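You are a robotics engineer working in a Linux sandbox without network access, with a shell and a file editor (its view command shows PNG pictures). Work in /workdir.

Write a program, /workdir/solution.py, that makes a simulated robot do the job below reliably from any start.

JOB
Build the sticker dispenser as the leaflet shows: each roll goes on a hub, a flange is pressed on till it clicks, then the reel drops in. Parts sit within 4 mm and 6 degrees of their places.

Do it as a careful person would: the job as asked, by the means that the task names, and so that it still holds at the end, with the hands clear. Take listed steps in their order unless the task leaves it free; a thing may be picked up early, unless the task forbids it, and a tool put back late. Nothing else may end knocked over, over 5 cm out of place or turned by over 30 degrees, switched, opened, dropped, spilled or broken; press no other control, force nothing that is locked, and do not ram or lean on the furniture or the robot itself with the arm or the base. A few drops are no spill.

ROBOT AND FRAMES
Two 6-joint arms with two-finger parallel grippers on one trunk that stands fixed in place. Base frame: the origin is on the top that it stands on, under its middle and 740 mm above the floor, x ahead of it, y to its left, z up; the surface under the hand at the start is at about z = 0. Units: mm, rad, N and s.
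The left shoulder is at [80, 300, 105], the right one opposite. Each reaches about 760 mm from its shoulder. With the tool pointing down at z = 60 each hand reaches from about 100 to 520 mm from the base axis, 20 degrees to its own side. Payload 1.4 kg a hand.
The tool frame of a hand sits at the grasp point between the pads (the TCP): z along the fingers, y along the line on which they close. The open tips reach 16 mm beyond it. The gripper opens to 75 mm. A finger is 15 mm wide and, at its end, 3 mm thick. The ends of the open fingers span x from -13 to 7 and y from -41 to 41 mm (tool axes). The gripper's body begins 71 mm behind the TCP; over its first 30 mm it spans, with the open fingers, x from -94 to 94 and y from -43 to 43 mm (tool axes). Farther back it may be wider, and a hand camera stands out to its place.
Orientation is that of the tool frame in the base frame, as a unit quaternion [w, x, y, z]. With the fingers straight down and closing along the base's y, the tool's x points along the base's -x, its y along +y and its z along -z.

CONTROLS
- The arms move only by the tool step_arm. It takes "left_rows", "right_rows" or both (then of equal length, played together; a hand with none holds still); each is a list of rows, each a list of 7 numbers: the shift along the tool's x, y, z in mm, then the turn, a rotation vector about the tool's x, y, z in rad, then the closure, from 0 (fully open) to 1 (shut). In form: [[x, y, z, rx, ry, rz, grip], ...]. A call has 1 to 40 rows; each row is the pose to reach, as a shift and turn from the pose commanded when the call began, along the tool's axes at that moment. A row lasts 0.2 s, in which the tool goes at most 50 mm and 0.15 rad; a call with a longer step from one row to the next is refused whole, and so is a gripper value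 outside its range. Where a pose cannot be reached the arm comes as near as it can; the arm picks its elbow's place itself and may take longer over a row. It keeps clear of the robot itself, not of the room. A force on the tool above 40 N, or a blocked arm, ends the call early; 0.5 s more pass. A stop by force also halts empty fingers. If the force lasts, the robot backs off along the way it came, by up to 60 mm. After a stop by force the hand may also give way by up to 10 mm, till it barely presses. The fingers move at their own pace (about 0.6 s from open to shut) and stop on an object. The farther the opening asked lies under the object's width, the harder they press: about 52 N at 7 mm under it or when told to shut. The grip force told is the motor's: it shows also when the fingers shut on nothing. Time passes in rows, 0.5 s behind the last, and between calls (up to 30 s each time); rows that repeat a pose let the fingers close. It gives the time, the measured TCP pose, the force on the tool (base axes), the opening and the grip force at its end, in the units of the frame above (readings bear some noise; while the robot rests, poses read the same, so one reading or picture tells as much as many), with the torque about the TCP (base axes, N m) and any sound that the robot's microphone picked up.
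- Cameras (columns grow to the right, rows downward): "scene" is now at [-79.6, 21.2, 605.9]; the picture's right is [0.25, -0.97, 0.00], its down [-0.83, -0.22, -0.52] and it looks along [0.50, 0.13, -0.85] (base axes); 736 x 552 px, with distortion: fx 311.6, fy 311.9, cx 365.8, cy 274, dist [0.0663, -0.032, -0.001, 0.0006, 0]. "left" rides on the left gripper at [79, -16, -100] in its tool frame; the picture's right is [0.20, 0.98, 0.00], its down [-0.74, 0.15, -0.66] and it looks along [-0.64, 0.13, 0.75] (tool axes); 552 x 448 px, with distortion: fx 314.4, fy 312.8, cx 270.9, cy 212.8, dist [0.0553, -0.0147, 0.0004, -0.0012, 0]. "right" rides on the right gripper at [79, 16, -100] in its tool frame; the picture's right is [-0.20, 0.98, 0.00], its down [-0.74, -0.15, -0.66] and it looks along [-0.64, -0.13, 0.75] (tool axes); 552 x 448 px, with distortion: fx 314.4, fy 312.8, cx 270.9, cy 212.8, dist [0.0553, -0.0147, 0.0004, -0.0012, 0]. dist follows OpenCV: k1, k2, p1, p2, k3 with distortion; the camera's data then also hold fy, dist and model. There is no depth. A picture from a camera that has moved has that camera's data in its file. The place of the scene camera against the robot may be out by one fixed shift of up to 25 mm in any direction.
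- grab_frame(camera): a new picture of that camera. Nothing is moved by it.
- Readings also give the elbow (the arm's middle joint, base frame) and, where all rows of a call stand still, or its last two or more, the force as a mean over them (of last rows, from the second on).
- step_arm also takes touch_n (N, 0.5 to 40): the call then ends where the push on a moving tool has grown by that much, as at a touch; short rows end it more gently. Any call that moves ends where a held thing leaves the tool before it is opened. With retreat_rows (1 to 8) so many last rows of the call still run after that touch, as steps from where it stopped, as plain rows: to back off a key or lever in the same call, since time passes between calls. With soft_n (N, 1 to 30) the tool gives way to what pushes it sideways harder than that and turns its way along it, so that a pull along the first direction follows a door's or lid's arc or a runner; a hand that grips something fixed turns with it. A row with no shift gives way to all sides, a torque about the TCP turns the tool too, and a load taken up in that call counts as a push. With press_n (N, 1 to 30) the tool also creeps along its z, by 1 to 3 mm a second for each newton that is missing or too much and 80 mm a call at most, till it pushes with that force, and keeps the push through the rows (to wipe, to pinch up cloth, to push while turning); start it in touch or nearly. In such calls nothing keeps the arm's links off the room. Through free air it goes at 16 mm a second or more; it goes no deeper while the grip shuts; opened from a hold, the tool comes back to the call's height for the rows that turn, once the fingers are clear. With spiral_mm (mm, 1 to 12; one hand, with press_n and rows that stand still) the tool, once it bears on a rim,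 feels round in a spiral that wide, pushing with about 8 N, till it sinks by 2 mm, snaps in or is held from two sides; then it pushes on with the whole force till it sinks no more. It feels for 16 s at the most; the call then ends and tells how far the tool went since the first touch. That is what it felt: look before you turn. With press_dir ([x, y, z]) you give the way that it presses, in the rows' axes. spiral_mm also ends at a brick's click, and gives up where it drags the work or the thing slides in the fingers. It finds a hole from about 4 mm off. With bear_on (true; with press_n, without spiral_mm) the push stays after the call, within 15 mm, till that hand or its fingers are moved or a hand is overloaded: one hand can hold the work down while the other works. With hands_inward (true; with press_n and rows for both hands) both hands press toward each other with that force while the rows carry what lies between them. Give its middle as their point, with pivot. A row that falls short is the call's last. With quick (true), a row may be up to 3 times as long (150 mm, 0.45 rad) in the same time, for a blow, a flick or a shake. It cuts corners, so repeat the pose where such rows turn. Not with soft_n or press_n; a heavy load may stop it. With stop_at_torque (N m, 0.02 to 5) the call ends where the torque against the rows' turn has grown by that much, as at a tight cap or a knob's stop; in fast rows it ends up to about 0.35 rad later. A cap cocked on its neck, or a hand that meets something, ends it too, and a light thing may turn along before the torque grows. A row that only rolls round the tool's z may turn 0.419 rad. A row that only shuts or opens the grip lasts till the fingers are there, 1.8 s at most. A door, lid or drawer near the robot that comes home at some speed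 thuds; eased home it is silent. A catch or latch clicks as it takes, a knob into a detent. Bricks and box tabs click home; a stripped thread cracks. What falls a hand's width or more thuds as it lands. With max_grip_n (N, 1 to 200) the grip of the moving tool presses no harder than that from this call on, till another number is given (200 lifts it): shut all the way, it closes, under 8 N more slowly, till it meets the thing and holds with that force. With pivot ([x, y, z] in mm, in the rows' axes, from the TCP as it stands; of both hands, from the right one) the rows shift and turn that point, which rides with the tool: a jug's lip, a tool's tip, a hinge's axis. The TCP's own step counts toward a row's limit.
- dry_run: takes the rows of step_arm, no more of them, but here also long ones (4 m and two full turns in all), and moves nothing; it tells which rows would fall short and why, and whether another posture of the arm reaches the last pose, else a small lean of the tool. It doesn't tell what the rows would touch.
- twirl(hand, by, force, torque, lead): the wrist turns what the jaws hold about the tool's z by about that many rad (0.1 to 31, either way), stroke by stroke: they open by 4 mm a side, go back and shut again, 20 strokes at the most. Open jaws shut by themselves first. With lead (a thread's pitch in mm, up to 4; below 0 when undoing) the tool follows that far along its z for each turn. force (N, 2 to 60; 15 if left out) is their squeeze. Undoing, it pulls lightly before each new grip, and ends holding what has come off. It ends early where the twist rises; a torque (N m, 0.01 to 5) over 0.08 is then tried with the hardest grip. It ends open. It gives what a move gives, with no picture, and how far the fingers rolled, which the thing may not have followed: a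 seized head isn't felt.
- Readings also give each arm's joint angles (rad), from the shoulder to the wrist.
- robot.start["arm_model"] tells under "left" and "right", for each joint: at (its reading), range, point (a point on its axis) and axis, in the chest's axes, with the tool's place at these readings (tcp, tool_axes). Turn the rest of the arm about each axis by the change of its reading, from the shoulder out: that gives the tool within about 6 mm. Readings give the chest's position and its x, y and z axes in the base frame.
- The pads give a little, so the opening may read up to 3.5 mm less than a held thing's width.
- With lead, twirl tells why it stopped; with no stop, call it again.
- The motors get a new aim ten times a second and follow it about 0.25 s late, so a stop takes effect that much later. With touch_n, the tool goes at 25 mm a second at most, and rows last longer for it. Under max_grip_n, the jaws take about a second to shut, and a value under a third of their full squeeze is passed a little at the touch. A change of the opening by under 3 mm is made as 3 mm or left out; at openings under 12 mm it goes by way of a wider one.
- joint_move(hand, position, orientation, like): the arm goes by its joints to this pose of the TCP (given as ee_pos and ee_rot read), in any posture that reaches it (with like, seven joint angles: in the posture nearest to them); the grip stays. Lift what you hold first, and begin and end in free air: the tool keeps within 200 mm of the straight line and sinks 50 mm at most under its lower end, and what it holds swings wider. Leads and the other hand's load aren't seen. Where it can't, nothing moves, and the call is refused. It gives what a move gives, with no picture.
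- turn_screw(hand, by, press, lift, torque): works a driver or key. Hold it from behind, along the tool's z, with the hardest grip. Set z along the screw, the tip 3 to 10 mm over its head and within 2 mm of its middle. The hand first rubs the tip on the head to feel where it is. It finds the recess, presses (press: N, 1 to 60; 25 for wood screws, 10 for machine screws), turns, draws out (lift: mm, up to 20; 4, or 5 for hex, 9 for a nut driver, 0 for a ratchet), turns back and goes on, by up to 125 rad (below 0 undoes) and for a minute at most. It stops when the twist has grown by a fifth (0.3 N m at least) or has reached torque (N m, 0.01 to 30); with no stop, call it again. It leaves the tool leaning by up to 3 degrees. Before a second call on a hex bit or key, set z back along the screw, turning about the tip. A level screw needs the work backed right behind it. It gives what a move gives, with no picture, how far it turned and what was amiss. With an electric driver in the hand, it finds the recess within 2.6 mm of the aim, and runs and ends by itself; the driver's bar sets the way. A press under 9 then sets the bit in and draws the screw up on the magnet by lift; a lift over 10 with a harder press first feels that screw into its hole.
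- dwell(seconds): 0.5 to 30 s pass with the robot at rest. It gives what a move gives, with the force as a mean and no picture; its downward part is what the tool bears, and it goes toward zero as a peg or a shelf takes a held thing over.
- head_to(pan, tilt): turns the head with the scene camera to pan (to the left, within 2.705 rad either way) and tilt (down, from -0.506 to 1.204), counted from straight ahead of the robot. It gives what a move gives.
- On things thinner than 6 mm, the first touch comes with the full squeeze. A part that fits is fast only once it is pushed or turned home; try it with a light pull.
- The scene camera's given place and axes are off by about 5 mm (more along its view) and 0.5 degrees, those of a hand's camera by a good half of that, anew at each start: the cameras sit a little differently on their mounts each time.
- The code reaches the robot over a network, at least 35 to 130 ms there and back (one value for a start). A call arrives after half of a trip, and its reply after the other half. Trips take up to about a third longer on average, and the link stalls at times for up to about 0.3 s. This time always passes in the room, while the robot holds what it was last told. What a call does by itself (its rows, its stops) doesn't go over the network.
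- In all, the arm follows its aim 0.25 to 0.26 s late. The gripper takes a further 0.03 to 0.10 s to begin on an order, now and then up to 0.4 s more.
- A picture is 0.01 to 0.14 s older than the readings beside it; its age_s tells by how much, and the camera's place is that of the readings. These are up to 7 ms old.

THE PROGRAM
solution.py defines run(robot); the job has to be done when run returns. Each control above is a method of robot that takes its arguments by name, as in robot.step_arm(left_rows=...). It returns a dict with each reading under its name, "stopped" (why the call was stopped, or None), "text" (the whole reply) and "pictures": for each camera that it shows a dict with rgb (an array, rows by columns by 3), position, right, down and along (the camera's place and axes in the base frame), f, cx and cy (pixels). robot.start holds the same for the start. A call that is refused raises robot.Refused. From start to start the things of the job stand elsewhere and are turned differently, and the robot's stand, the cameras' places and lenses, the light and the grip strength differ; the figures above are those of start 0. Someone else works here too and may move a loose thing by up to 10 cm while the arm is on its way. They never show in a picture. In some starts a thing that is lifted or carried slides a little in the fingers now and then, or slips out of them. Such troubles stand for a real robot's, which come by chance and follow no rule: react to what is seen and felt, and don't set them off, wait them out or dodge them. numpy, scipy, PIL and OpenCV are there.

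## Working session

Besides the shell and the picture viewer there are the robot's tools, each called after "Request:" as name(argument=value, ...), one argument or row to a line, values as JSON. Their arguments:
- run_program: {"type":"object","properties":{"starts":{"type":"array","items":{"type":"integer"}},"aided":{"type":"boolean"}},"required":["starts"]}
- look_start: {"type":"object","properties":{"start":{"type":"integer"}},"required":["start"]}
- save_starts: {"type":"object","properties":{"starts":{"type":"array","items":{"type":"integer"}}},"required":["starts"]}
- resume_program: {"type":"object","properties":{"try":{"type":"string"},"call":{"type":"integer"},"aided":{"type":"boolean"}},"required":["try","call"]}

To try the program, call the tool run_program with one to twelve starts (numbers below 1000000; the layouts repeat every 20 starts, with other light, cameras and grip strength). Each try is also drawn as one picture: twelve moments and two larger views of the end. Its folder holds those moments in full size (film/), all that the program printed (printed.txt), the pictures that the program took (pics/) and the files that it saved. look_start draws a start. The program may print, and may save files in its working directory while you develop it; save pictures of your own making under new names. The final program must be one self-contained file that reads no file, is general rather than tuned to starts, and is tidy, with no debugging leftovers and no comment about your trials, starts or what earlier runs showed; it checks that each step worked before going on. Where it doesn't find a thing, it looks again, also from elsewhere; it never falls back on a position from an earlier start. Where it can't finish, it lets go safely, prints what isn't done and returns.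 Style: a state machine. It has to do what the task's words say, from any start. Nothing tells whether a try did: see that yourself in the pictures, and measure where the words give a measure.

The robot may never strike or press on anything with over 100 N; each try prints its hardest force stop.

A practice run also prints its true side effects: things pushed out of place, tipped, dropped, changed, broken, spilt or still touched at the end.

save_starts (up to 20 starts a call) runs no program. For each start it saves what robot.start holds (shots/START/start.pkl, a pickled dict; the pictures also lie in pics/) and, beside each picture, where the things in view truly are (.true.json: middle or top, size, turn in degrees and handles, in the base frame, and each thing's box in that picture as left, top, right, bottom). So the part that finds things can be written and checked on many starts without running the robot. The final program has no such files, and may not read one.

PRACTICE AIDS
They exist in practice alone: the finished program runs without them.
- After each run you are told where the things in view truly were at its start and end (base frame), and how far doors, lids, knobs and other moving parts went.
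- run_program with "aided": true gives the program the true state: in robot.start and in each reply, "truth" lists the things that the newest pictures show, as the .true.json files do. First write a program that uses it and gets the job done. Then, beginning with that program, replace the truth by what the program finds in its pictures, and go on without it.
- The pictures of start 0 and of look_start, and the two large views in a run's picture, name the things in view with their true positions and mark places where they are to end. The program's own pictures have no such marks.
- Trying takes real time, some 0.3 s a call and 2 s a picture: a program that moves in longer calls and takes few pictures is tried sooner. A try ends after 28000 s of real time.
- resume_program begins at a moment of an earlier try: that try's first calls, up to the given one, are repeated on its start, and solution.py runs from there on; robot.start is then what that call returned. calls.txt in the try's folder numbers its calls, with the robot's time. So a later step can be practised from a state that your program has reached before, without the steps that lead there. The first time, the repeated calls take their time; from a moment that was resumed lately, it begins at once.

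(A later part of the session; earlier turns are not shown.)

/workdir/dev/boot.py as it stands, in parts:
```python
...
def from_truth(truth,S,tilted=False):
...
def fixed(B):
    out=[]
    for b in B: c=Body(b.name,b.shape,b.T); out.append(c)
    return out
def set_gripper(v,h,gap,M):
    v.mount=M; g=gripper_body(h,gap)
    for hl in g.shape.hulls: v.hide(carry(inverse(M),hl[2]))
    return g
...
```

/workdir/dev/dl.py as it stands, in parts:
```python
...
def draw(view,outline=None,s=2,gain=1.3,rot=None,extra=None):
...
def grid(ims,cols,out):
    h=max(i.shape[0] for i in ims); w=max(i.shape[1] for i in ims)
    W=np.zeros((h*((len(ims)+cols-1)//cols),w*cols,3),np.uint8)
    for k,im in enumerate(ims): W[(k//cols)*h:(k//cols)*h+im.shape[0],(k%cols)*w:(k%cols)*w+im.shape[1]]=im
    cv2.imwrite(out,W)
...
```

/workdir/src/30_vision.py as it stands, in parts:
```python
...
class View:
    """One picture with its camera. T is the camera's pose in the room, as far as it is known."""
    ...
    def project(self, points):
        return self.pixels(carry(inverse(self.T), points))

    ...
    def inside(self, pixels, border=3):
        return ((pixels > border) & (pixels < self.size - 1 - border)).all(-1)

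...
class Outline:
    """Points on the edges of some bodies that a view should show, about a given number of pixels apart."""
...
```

```bash
cd /workdir/dev; for f in dl.py xlib.py kin.py shapes_param.py ba.py boot.py e3.py mont.py; do echo "#### $f"; cat $f; done
```

```text
#### dl.py
import glob,json,pickle,sys,os,time
for f in sorted(glob.glob('/workdir/src/[0-9]*.py')): exec(compile(open(f).read(),f,'exec'))
def loadpic(f):
    j=json.load(open(f[:-4]+'.json')); j['rgb']=cv2.imread(f)[...,::-1].copy(); return j
def draw(view,outline=None,s=2,gain=1.3,rot=None,extra=None):
    im=cv2.convertScaleAbs(cv2.resize(view.rgb[...,::-1],None,fx=s,fy=s,interpolation=cv2.INTER_CUBIC),alpha=gain)
    for o in ([outline] if not isinstance(outline,list) else outline):
        if o is None or not len(o): continue
        for p,g in zip(o.at,o.support()):
            cv2.circle(im,tuple(((p+0.5)*s*16-8).astype(int)),18,(0,255,0) if g>0.45 else (255,0,255),-1,cv2.LINE_AA,4)
    if view.size[0]<600 and rot is not False: im=im[::-1,::-1].copy()
    if extra: cv2.putText(im,extra,(5,18),0,0.55,(0,255,255),2)
    return im
def grid(ims,cols,out):
    h=max(i.shape[0] for i in ims); w=max(i.shape[1] for i in ims)
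    W=np.zeros((h*((len(ims)+cols-1)//cols),w*cols,3),np.uint8)
    for k,im in enumerate(ims): W[(k//cols)*h:(k//cols)*h+im.shape[0],(k%cols)*w:(k%cols)*w+im.shape[1]]=im
    cv2.imwrite(out,W)
np.set_printoptions(precision=2,suppress=True,linewidth=200)
#### xlib.py
import numpy as np, time, pickle, os
from scipy.spatial.transform import Rotation as Rot
def q2R(q): return Rot.from_quat([q[1],q[2],q[3],q[0]]).as_matrix()
def R2q(R):
    q=Rot.from_matrix(R).as_quat(); return [float(q[3]),float(q[0]),float(q[1]),float(q[2])]
DOWN=np.diag([-1.,1,-1])
def Rz(a): return Rot.from_euler('z',a,degrees=True).as_matrix()
def Ry(a): return Rot.from_euler('y',a,degrees=True).as_matrix()
def Rx(a): return Rot.from_euler('x',a,degrees=True).as_matrix()
LOG=[]
def keep(tag,r):
    d={k:v for k,v in r.items()}
    d['pictures']={c:dict(p) for c,p in (r.get('pictures') or {}).items()}
    LOG.append((tag,d))
def dump(): pickle.dump(LOG,open('log.pkl','wb'))
def jm(robot,h,p,R):
    t=time.time()
    try:
        r=robot.joint_move(hand=h,position=[float(x) for x in p],orientation=R2q(R))
    except robot.Refused as e:
        print('refused',h,p,e); return None
    Rm=q2R(r[h+'_ee_rot'])
    print('jm',h,np.round(p),'err',np.round(np.array(r[h+'_ee_pos'])-p,1),np.round(np.degrees(Rot.from_matrix(Rm@R.T).as_rotvec()),1),'q',r[h+'_joint angles'],'F',r[h+'_force'],r['stopped'],'t',r['t'],'real %.1f'%(time.time()-t))
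    return r
def shot(robot,c,tag=''):
    t=time.time()
    r=robot.grab_frame(camera=c); keep(tag,r); print('shot',c,tag,'real %.1f'%(time.time()-t)); return r
CAMP={'left':np.array([79,-16,-100.]),'right':np.array([79,16,-100.])}
def view_pose(h,target,dist,tilt,yaw,off=30):
    """tool tilted by tilt (deg, forward) and heading yaw; target at dist along a ray off deg from tool z"""
    R=Rz(yaw)@Ry(-tilt)@DOWN
    a=np.radians(off); s=1 if h=='left' else -1
    ray=np.array([-np.sin(a)*0.98,np.sin(a)*0.2*s,np.cos(a)])
    cam=np.array(target,float)-dist*(R@ray)
    return cam-R@CAMP[h],R
def heading(h,p):
    return np.degrees(np.arctan2(p[1]-(300 if h=='left' else -300),p[0]-60))
def view(robot,h,target,dist,tilt,yaw=None,off=30,tag=''):
    if yaw is None: yaw=heading(h,target)
    p,R=view_pose(h,target,dist,tilt,yaw,off)
    m=margin(h,p,R)
    if robot is None:
        print(tag,h,np.round(p),'margin %.2f'%m); return
    if m<0: print('skip',tag); return
    r=jm(robot,h,p,R)
    if r is None: return
    keep('pose',r); shot(robot,h,tag)
#### kin.py
import numpy as np
SIDE={'left':1.0,'right':-1.0}
LO=np.array([-2.583,-1.536,0.035,-1.536,0.035,-2.059]); HI=np.array([3.019,2.059,3.054,1.536,3.107,2.059])
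UPPER,FORE,BEND,WRIST,HAND,CRANK=264.0,252.24,0.2402,73.9,166.4,44.0
def rz(a):
    c,s=np.cos(a),np.sin(a); return np.array([[c,-s,0],[s,c,0],[0,0,1.]])
def ry(a):
    c,s=np.cos(a),np.sin(a); return np.array([[c,0,s],[0,1,0],[-s,0,c]])
def rx(a):
    c,s=np.cos(a),np.sin(a); return np.array([[1,0,0],[0,c,-s],[0,s,c]])
def fk(h,q):
    s=SIDE[h]
    A=rz(-s*q[0]); p=np.array([60,300*s,105.])+A@[20,0,0]
    p=p+A@ry(q[1])@[0,0,UPPER]
    p=p+A@ry(q[1]+q[2]-BEND)@[0,0,FORE]
    R=A@ry(q[1]+q[2]+q[3]); p=p+R@[0,0,WRIST]
    R=R@rx(-s*(q[4]-np.pi/2))@rz(-s*q[5])
    return p+R@[CRANK,0,HAND],R
def ik(h,p,R):
    s=SIDE[h]
    w=p-R@[CRANK,0,HAND]-[60,300*s,105.]
    az=np.arctan2(w[1],w[0]); A=rz(az); L=A.T@R; z=L[:,2]
    pitch=np.arctan2(z[0],z[2])
    if pitch<-1: pitch+=2*np.pi
    side=np.arcsin(np.clip(-z[1],-1,1))
    M=(ry(pitch)@rx(side)).T@L; roll=np.arctan2(M[1,0],M[0,0])
    u=np.hypot(w[0],w[1])-20-WRIST*np.sin(pitch); v=w[2]-WRIST*np.cos(pitch)
    c=(u*u+v*v-UPPER**2-FORE**2)/(2*UPPER*FORE)
    if abs(c)>1: return None
    e=np.arccos(c); q1=np.arctan2(u,v)-np.arctan2(FORE*np.sin(e),UPPER+FORE*np.cos(e))
    return np.array([-s*az,q1,e+BEND,pitch-q1-e-BEND,np.pi/2-s*side,-s*roll])
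def margin(h,p,R):
    q=ik(h,p,R)
    return -1 if q is None else float(min((q-LO).min(),(HI-q).min()))
#### shapes_param.py
# parametrised shapes for measuring
P0=dict(a1=-39,az=44,a2=-36.5,az2=38,bz=27,b2=-23,bz2=41,c=-13,cz=54,d=-3,e=8,n1=12.5,nz2=72,nz=53,n2=24.5,f=29,g=38,gz=72,
 half=5,phalf=12,plate=20,slot=85,sw=6,sl=46,lift=6,
 blkx=20,blky=20,blkz=12,hole=5.7,stw=7,sth=14,st0=5.6,st1=15.6,stv=25,
 bsy=70,bsw=6,bs0=7,bs1=19,bsh=14,bsf=8,
 pin=5,hz1=10,col=10,hz2=19,hz3=22,bar=12,hz4=61,hz5=64,bart=9.5,
 core=13,core2=15,fz=3,boss=10,fh=5.4,rod=6,cap=95)
def shapes(p):
    g=type('P',(),p)
    prof=[(-45,0),(-45,g.az),(g.a1,g.az),(g.a2,g.az2),(g.a2,g.bz),(g.b2,g.bz),(g.b2,g.bz2),(g.c,g.cz),(g.d,79),(g.e,79),(g.n1,g.nz2),(g.n1,g.nz),(g.n2,g.nz),(g.n2,g.nz2),(g.f,79),(g.g,79),(45,g.gz),(45,0)]
    S={}
    S['cheek']=Shape().plate(prof,g.half,WHITE).done()
    b=Shape().plate([(y,(z+g.lift) if z>0 else g.plate) for y,z in prof],g.phalf,BLUE)
    b.lines+=Shape().box((-110,110),(-60,60),(0,g.plate),BLUE).lines
    for s in (-1,1):
        b.lines+=Shape().box((s*g.slot-g.sw,s*g.slot+g.sw),(-g.sl,g.sl),(g.lift,g.plate),BLUE).lines
        b.box((s*(g.slot+g.sw),s*110),(-60,60),(0,g.plate),BLUE,False).box((-110,110),(s*g.sl,s*60),(0,g.plate),BLUE,False)
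    b.box((g.sw-g.slot,g.slot-g.sw),(-60,60),(0,g.plate),BLUE,False).box((-110,110),(-60,60),(0,g.lift),BLUE,False)
    S['base']=b.done()
    S['hub']=Shape().drum(g.pin,0,g.hz1,BLACK).drum(g.col,g.hz1,g.hz2,BLACK).drum(29,g.hz2,g.hz3,BLACK).drum(g.bar,g.hz3,g.hz4,BLACK).drum(g.bart,g.hz4,g.hz5,BLACK,rims=False).ring(g.bart,g.hz5).drum(g.pin,g.hz5,87,BLACK,rims=False).ring(g.pin-0.7,88).done()
    for n,c in (('yellow',YELLOW),('red',RED)):
        S[n]=Shape().drum(27,0,42,c,WHITE).ring(g.core2,42).ring(g.core,42).done()
    S['flange']=Shape().drum(29,0,g.fz,WHITE).drum(g.boss,g.fz,12,WHITE).ring(g.fh,12).done()
    S['bar']=Shape().drum(g.rod,-g.cap,g.cap,ANY,rims=False).drum(8,-100,-g.cap,ANY).drum(8,g.cap,100,ANY).done()
    bd=Shape().box((-140,140),(-340,340),(-9,0),GREEN)
    for s in (-1,1):
        bd.box((-20-g.blkx,-20+g.blkx),(s*185-g.blky,s*185+g.blky),(0,g.blkz),WOOD).ring(g.hole,g.blkz,-20,s*185)
        for a,c in product((-1,1),(-1,1)):
            bd.box((85+a*g.st0,85+a*g.st1),(s*200+c*g.stv-g.stw,s*200+c*g.stv+g.stw),(0,g.sth),WOOD)
        for a in (-1,1):
            bd.box((-101+a*g.bs0,-101+a*g.bs1),(s*g.bsy-g.bsw,s*g.bsy+g.bsw),(0,g.bsh),WOOD)
    S['board']=bd.done()
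    return S
#### ba.py
from scipy.spatial import cKDTree
def q2R(q): return Rotation.from_quat([q[1],q[2],q[3],q[0]]).as_matrix()
def shape_rows(view,o,base,pert,keyof,eps):
    """d(offset)/d(param) for each outline point"""
    J=np.zeros((len(o),len(pert)))
    for k,b in enumerate(o.bodies):
        m=o.owner==k
        if not m.any(): continue
        T=view.relative(b); eye=inverse(T)[:3,3]; key=keyof(b)
        P=base[key].edges(eye)[0]; idx=cKDTree(P).query(o.points[m])[1]
        for j,S in enumerate(pert):
            Q=S[key].edges(eye)[0]
            if len(Q)!=len(P): continue
            d=Q[idx]-P[idx]
            if np.abs(d).max()==0: continue
            J[m,j]=((view.pixels(carry(T,o.points[m]+d))-o.at[m])*o.across[m]).sum(1)/eps
    return J
def matches(o,reach,width):
    off,st=o.search(reach); vote=st**2*np.exp(-0.5*(off/width)**2); best=np.arange(len(o)),vote.argmax(1)
    return off[best],vote[best]/(vote.sum(1)+0.15)
#### boot.py
exec(open('/workdir/dev/dl.py').read()); exec(open('/workdir/dev/ba.py').read()); exec(open('/workdir/dev/shapes_param.py').read())
View.colour_maps=property(lambda s: np.zeros((8,)+s.hidden.shape,np.float32))
S=shapes(P0)
def from_truth(truth,S,tilted=False):
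    B=[]
    for t in truth:
        n=t['name']; c=np.array(t['centre']); b=None
        if n=='green work board': b=Body('board',S['board'],pose((c[0],c[1],9)))
        elif n=='dispenser base': b=Body('base',S['base'],yawed((c[0],c[1],9),t['yaw']*DEG)); b.cov=spread((.3,.3,.01),(.01,.01,.3))
        elif n=='side cheek': b=Body('cheek',S['cheek'],yawed((c[0],c[1],9),np.pi)); b.cov=spread((.1,.1,.01),(.01,.05,.05))
        elif n=='peel bar': b=Body('bar',S['bar'],pose(c,turn(EX*np.pi/2))); b.cov=spread(.3,.05)
        elif t.get('tilt')==0 and n!='sticker dispenser leaflet':
            k={'reel hub':'hub','reel flange':'flange','red sticker roll':'red','yellow sticker roll':'yellow'}[n]
            b=Body(k,S[k],pose((c[0],c[1],t['foot_top_z'][0]))); b.cov=spread((.3,.3,.02),.01)
        if b: b.home=b.T; B.append(b)
    return B
def fixed(B):
    out=[]
    for b in B: c=Body(b.name,b.shape,b.T); out.append(c)
    return out
def set_gripper(v,h,gap,M):
    v.mount=M; g=gripper_body(h,gap)
    for hl in g.shape.hulls: v.hide(carry(inverse(M),hl[2]))
    return g
if __name__=='__main__':
  D=[]
  for s in (19,11,17):
    L=pickle.load(open(f'runs/005_start{s}/log.pkl','rb')); B=from_truth(L[0][1]['truth'],S); F=fixed(B)
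    MT=pickle.load(open('dev/mounts.pkl','rb')); res=[]
    for i,(t,d) in enumerate(L):
        if t not in ('view','up'): continue
        h=list(d['pictures'])[0]; r=L[i-1][1]; v=View(d['pictures'][h],h); M=MT[s,h][1]; g=set_gripper(v,h,75,M)
        Tread=v.T@inverse(MT[s,h][0]); v.T=Tread@M; v.home=v.T; v.cov=spread(6,3); t0=time.time()
        best=None
        for T in candidates(v,v,F,[g],count=4):
            v.T=T; o,c=refine(v,F,[g],reach=(8,4,3)); sc=o.support().sum()-0.2*len(o)
            if best is None or sc>best[0]: best=(sc,v.T,o.support().mean(),len(o))
        v.T=best[1]; res.append('%.2f'%best[2])
        D.append(dict(s=s,h=h,i=i,T=v.T,M=M,Tread=Tread,q=np.array(r[h+'_joint angles'])[[0,1,3,4,5,6]],sup=best[2],pic=d['pictures'][h],truth=L[0][1]['truth']))
    print(s,*res,time.time()-t0)
  pickle.dump(D,open('dev/views.pkl','wb'))
#### e3.py
def grip(robot,h,g):
    r=robot.step_arm(**{h+'_rows':[[0,0,0,0,0,0,g]]*3}); keep('pose',r); return r
def plan(robot):
    rng=np.random.default_rng(3)
    tr={t['name']:t for t in robot.start['truth']}
    bx,by,_=tr['green work board']['centre']
    LOG.append(('start',robot.start))
    for h,s in (('left',1),('right',-1)):
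        view(robot,h,[400,s*300,0],350,25,tag='up')
        for g in (0.2,0.4,0.6,0.8,1.0,0.0):
            grip(robot,h,g); shot(robot,h,'grip')
        n=0;tries=0
        while n<22 and tries<3000:
            tries+=1
            k=rng.integers(5)
            tg=[[bx+85,by+s*200,50],[bx-20,by+s*185,40],[bx+20,by+s*60,40],[bx+20,by,40],[bx-100,by+s*70,20]][k]
            p,R=view_pose(h,tg,rng.uniform(200,290),rng.uniform(-5,45),heading(h,tg)+rng.uniform(-90,90),rng.uniform(20,32))
            if margin(h,p,R)<0.1 or p[2]<135 or (p+R@CAMP[h])[2]<150: continue
            if max(p[0],(p-166*R[:,2]-44*R[:,0])[0])>bx+110: continue
            if (p-166*R[:,2])[1]*s<-60: continue
            if jm(robot,h,np.array([bx-40,s*250,230.]),Ry(-25)@DOWN) is None: break
            r=jm(robot,h,p,R)
            if r is None: continue
            keep('pose',r); shot(robot,h,'view'); n+=1
        jm(robot,h,np.array([bx-40,s*250,230.]),Ry(-25)@DOWN)
        jm(robot,h,np.array([300,s*400,230.]),Rz(s*20)@Ry(-25)@DOWN)
def run(robot):
    plan(robot); dump()
#### mont.py
import sys,os
from PIL import Image,ImageDraw
def mont(files,out,cols=3,scale=1.0,rot=True):
    ims=[]
    for f in files:
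        im=Image.open(f).convert('RGB')
        if rot and 'scene' not in f and 'film' not in f: im=im.rotate(180)
        im=im.resize((int(im.width*scale),int(im.height*scale)),Image.LANCZOS)
        ImageDraw.Draw(im).text((4,4),os.path.basename(f),fill=(255,0,255)); ims.append(im)
    w=max(i.width for i in ims); h=max(i.height for i in ims)
    W=Image.new('RGB',(w*cols,h*((len(ims)+cols-1)//cols)))
    for k,im in enumerate(ims): W.paste(im,((k%cols)*w,(k//cols)*h))
    W.save(out)
if __name__=='__main__':
    mont(sys.argv[4:],sys.argv[1],int(sys.argv[2]),float(sys.argv[3]))
```

View /workdir/start0/pics/000_scene.png

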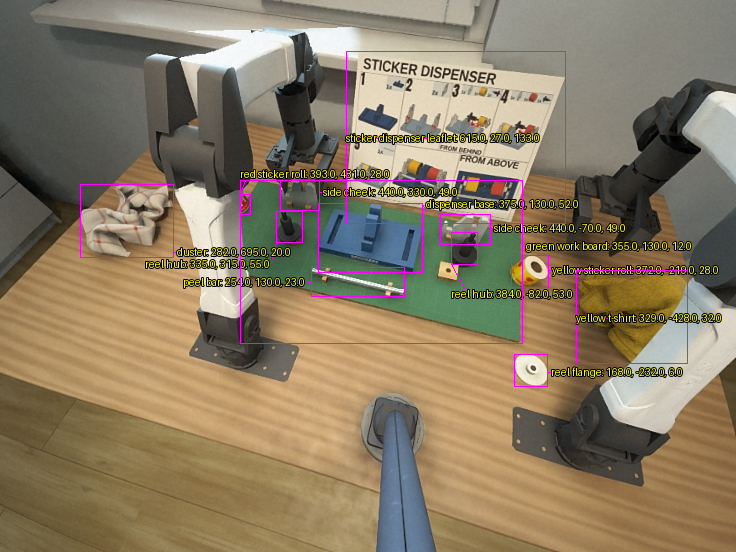

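```bash
cd /workdir; ls runs/004_start6/pics | head -80; python3 - <<'E'
import re
txt=open('truth.txt').read().split('--- start ')[1:]
for t in txt:
    L=t.split('\n'); s=L[0]; out=[]
    for l in L[1:]:
        m=re.match(r'\s+\S (.+?) \[([^\]]+)\] (\[[^\]]+\]|None) (\S+) (\S+)',l)
        if not m: continue
        n=m.group(1); c=[int(float(x)) for x in m.group(2).split(',')]
        if 'board' in n: out.insert(0,'BOARD%d,%d'%(c[0],c[1]))
        elif 'base' in n: out.append('base%d,%d y%d'%(c[0],c[1],float(m.group(4))))
        elif 'hub' in n or 'roll' in n or 'flange' in n: out.append('%s%d,%d,%d t%s'%(n.split()[0][0].upper() if 'roll' in n else n.split()[1][:2],c[0],c[1],c[2],m.group(5)))
    print(s,' | '.join(out))
E
```

```text
000_left.json
000_left.png
000_right.json
000_right.png
000_scene.json
000_scene.png
002_right.json
002_right.png
004_right.json
004_right.png
006_right.json
006_right.png
009_right.json
009_right.png
011_right.json
011_right.png
013_right.json
013_right.png
015_right.json
015_right.png
018_right.json
018_right.png
020_right.json
020_right.png
022_right.json
022_right.png
024_right.json
024_right.png
027_right.json
027_right.png
029_right.json
029_right.png
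031_right.json
031_right.png
033_right.json
033_right.png
035_right.json
035_right.png
038_right.json
038_right.png
040_left.json
040_left.png
042_left.json
042_left.png
045_left.json
045_left.png
047_left.json
047_left.png
049_left.json
049_left.png
051_left.json
051_left.png
053_left.json
053_left.png
056_left.json
056_left.png
0 BOARD355,130 | base375,130 y-90 | hu335,315,55 t0 | Y372,-219,28 t18 | hu384,-82,53 t0 | R393,481,28 t16 | fl168,-232,6 t0
1 BOARD355,130 | base374,102 y91 | hu389,289,46 t39 | Y406,-226,27 t14 | hu377,-88,53 t0 | R414,424,30 t0 | fl269,525,6 t0 | fl88,-125,6 t0
2 BOARD305,-220 | base325,-220 y-90 | hu334,-16,53 t0 | Y360,-569,28 t17 | hu299,-324,42 t79 | R200,-65,30 t0 | fl244,190,6 t0 | fl203,-590,6 t0
3 BOARD355,230 | base390,221 y-70 | hu335,415,55 t0 | Y396,-105,30 t0 | hu335,45,55 t0 | R453,557,30 t0 | fl57,481,6 t0 | fl133,16,6 t0
4 BOARD355,230 | base375,230 y-90 | hu335,415,55 t0 | Y330,-92,30 t0 | hu335,45,55 t0 | fl129,463,6 t0 | fl208,-41,13 t15
5 BOARD355,30 | base375,30 y-90 | hu335,215,55 t0 | Y507,-239,27 t15 | hu412,-141,44 t73 | R261,186,30 t0 | fl263,367,15 t0 | fl246,-201,15 t0
6 BOARD355,30 | base375,30 y-90 | hu373,206,53 t0 | Y431,-304,30 t0 | hu327,-187,53 t0 | R428,346,30 t0 | fl241,251,15 t0 | fl223,-195,15 t0
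7 BOARD355,130 | base401,104 y85 | hu388,336,46 t39 | Y402,-200,30 t0 | hu335,-55,55 t0 | R387,445,30 t0 | fl207,-151,13 t15
8 BOARD355,30 | base375,30 y-90 | hu428,171,28 t110 | Y362,-292,30 t0 | hu411,-144,44 t72 | R402,346,30 t0 | fl196,260,11 t11 | fl213,-189,15 t18
9 BOARD355,130 | base375,130 y-90 | hu341,284,53 t0 | Y421,-202,30 t0 | hu335,-55,55 t0 | R375,488,26 t13 | fl222,-239,6 t0
10 BOARD305,80 | base346,24 y-173 | hu323,253,53 t0 | Y335,-232,30 t0 | hu285,-105,55 t0 | R390,412,30 t0 | fl209,306,15 t0 | fl117,-133,6 t0
11 BOARD355,30 | base375,30 y-90 | hu349,245,53 t0 | Y400,-322,27 t16 | hu335,-155,55 t0 | R419,383,27 t15 | fl209,374,13 t16 | fl240,-175,15 t0
12 BOARD305,80 | base311,101 y87 | hu326,290,53 t0 | Y301,-217,30 t0 | hu188,-109,27 t112 | R296,430,28 t17 | fl195,363,15 t0 | fl166,-241,15 t0
13 BOARD355,-270 | base375,-270 y-90 | hu380,-58,53 t0 | Y427,-625,27 t14 | hu380,-434,53 t0 | R438,121,21 t0 | fl277,60,15 t0 | fl255,-454,15 t0
14 BOARD355,130 | base375,130 y-90 | hu375,322,53 t0 | Y510,-142,27 t14 | hu366,-57,53 t0 | R261,302,30 t0 | fl229,528,6 t0 | fl197,-219,11 t11
15 BOARD305,80 | base347,50 y3 | hu330,236,53 t0 | Y361,-285,26 t11 | hu285,-105,55 t0 | R307,452,21 t0 | fl244,352,15 t0 | fl198,-204,15 t0
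16 BOARD355,-220 | base375,-220 y-90 | hu335,-35,55 t0 | Y424,-557,30 t0 | hu359,-440,53 t0 | R364,137,27 t13 | fl245,75,15 t0 | fl212,-423,14 t18
17 BOARD355,30 | base366,6 y89 | hu331,182,53 t0 | Y404,-266,30 t0 | hu335,-155,55 t0 | R447,360,30 t0 | fl208,273,13 t15 | fl238,-314,14 t17
18 BOARD355,30 | base398,5 y-87 | hu385,233,53 t0 | Y468,-267,30 t0 | hu376,-184,53 t0 | R462,417,21 t0 | fl234,252,15 t0 | fl194,-225,11 t11
19 BOARD355,130 | base389,127 y-63 | hu335,315,55 t0 | Y441,-280,21 t0 | hu335,-55,55 t0 | R443,512,21 t0 | fl224,392,15 t0 | fl124,-145,6 t0
```

```bash
cd /workdir; ls pics; python3 dev/mont.py pics/m1.png 3 0.9 runs/004_start6/pics/0{02,04,06,09,11,13,15,18,20}_right.png
```

```text
a.png
b.png
board.png
leaf.png
m0.png
m1.png
m2.png
m3.png
m4.png
```

View /workdir/pics/m1.png

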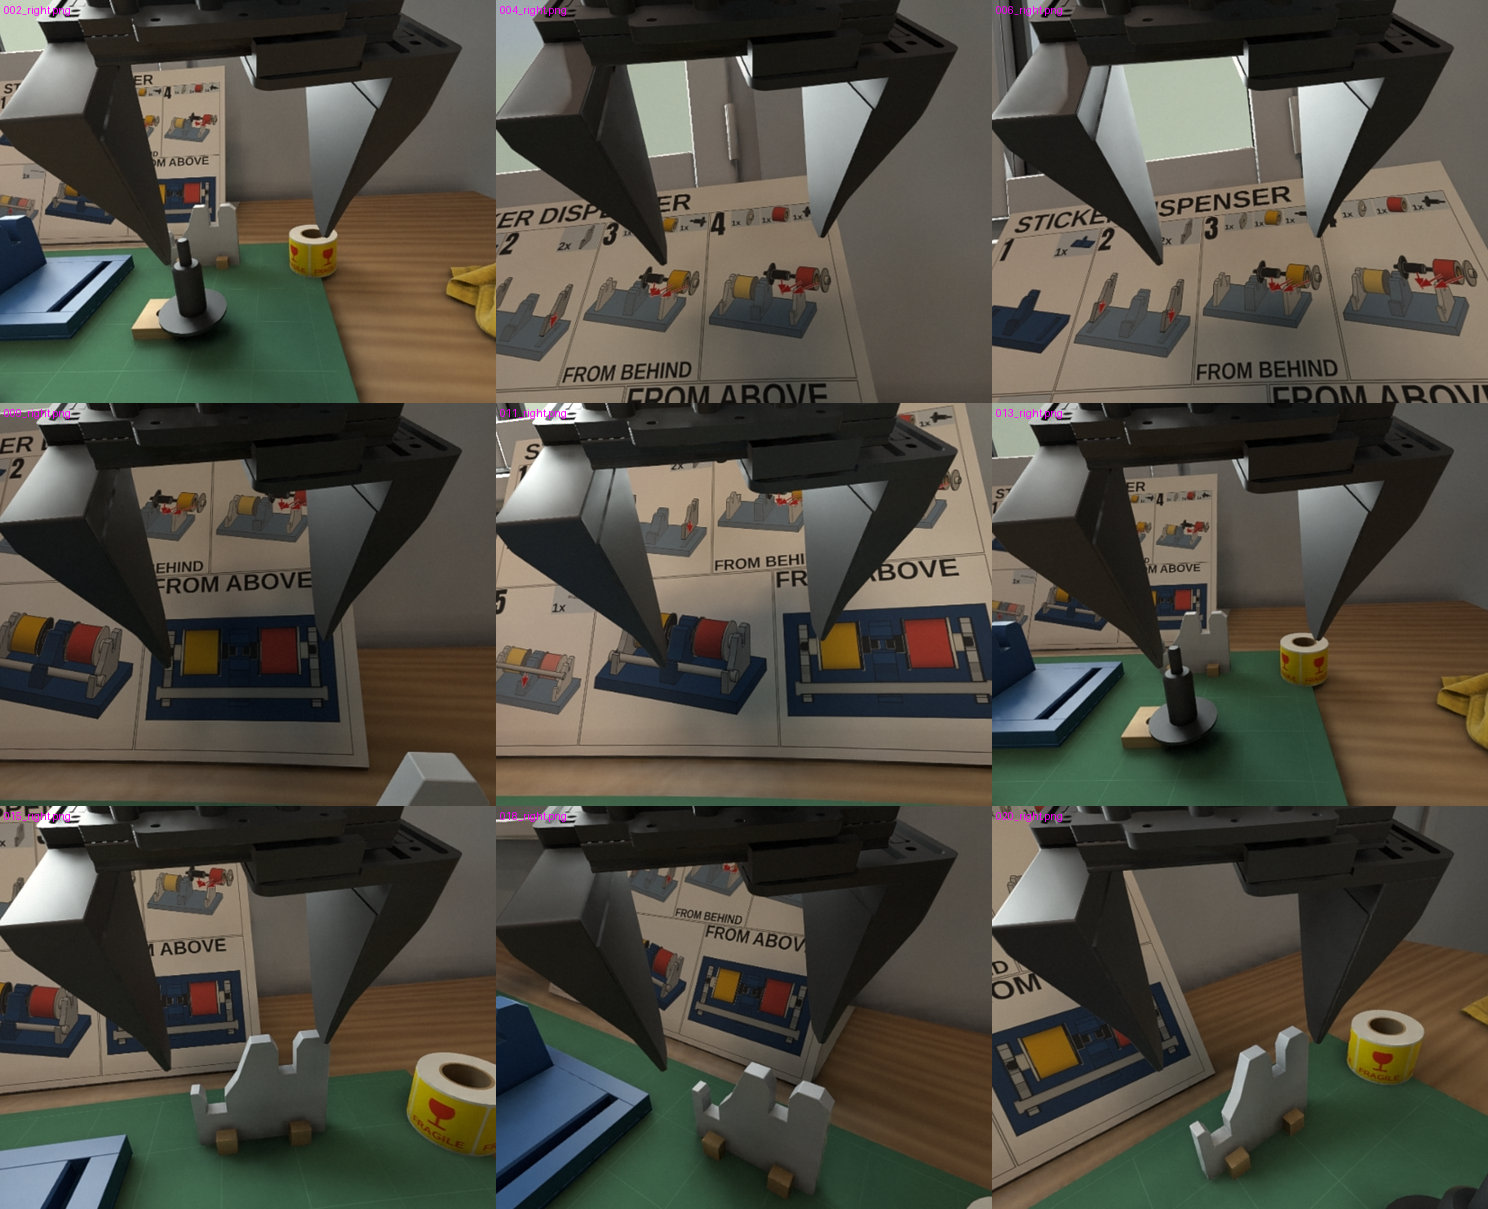

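```bash
cd /workdir; python3 - <<'E'
import json,cv2,numpy as np,glob
ims=[]
for s in range(20):
    f=glob.glob(f'shots/{s}/pics/*scene.png')[0]; im=cv2.imread(f); tr=json.load(open(f[:-4]+'.true.json'))
    tr=tr if isinstance(tr,list) else tr.get('things',tr)
    b=[t for t in tr if 'leaflet' in t['name']]
    if not b: continue
    l,t,r,bo=b[0]['box'] if 'box' in b[0] else b[0]['picture_box']
    c=cv2.resize(im[max(0,int(t)):int(bo),max(0,int(l)):int(r)],(300,230),interpolation=cv2.INTER_CUBIC); cv2.putText(c,str(s),(3,15),0,0.5,(255,0,255),2); ims.append(c)
while len(ims)%5: ims.append(ims[0]*0)
cv2.imwrite('pics/leafs.png',np.vstack([np.hstack(ims[i:i+5]) for i in range(0,len(ims),5)]))
print(b[0])
E
```

```text
{'name': 'sticker dispenser leaflet', 'centre': [628.0, 89.0, 133.0], 'size': [420.0, 193.0, 265.0], 'yaw': -92.0, 'tilt': 0, 'foot_top_z': [0.0, 265.0], 'box': [282, 8, 503, 194]}
```

View /workdir/pics/leafs.png

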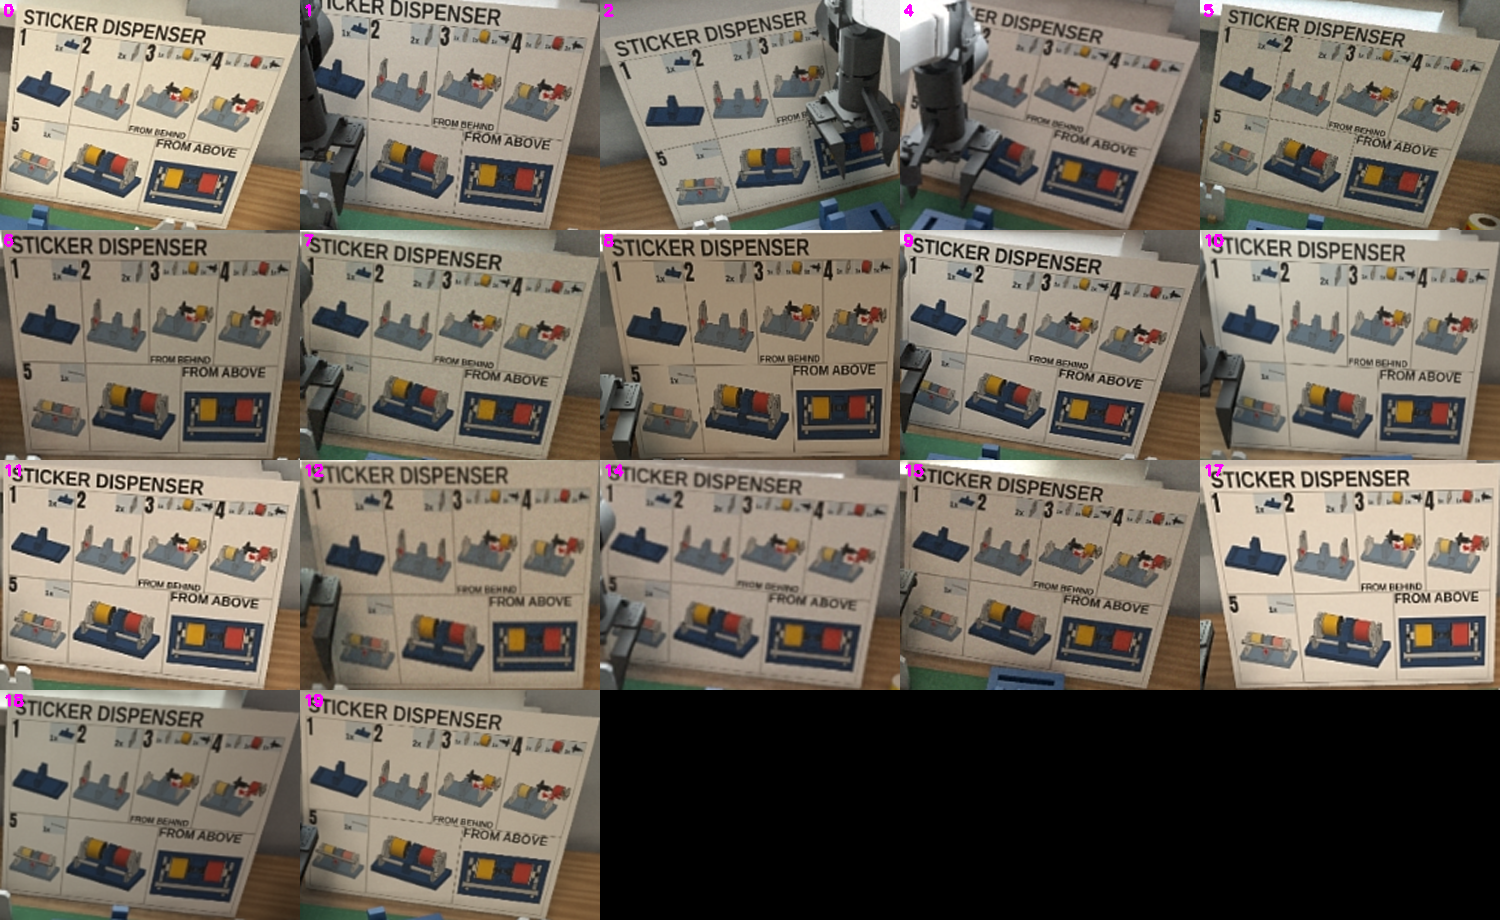

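```bash
cd /workdir; cat > dev/t5.py <<'E'
__name__='x'
exec(open('/workdir/dev/boot.py').read())
D=pickle.load(open('dev/views.pkl','rb'))
ims=[]
for k in map(int,sys.argv[1:]):
    d=D[k]; v=View(d['pic'],d['h']); g=set_gripper(v,d['h'],75,d['M']); v.T=d['T']
    F=fixed(from_truth(d['truth'],S)); o=Outline(v,F,[g],spacing=5)
    ims.append(draw(v,o,s=2,extra=str(k)))
grid(ims,2,'pics/a.png')
# rank views by closeness to base
for k,d in enumerate(D):
    B=from_truth(d['truth'],S); b=[x for x in B if x.name=='base'][0]
    v=View(d['pic'],d['h']); v.T=d['T']; p=v.project(b.centre)
    if v.inside(p,100) and np.linalg.norm(v.T[:3,3]-b.centre)<250: print(k,end=' ')
E
python3 dev/t5.py 3 5
```

```text
5 7 9 52 53 54 58 64 99 100 104 134 136 
```

```bash
cd /workdir; python3 dev/t5.py 7 53 100 134
```

```text
5 7 9 52 53 54 58 64 99 100 104 134 136 
```

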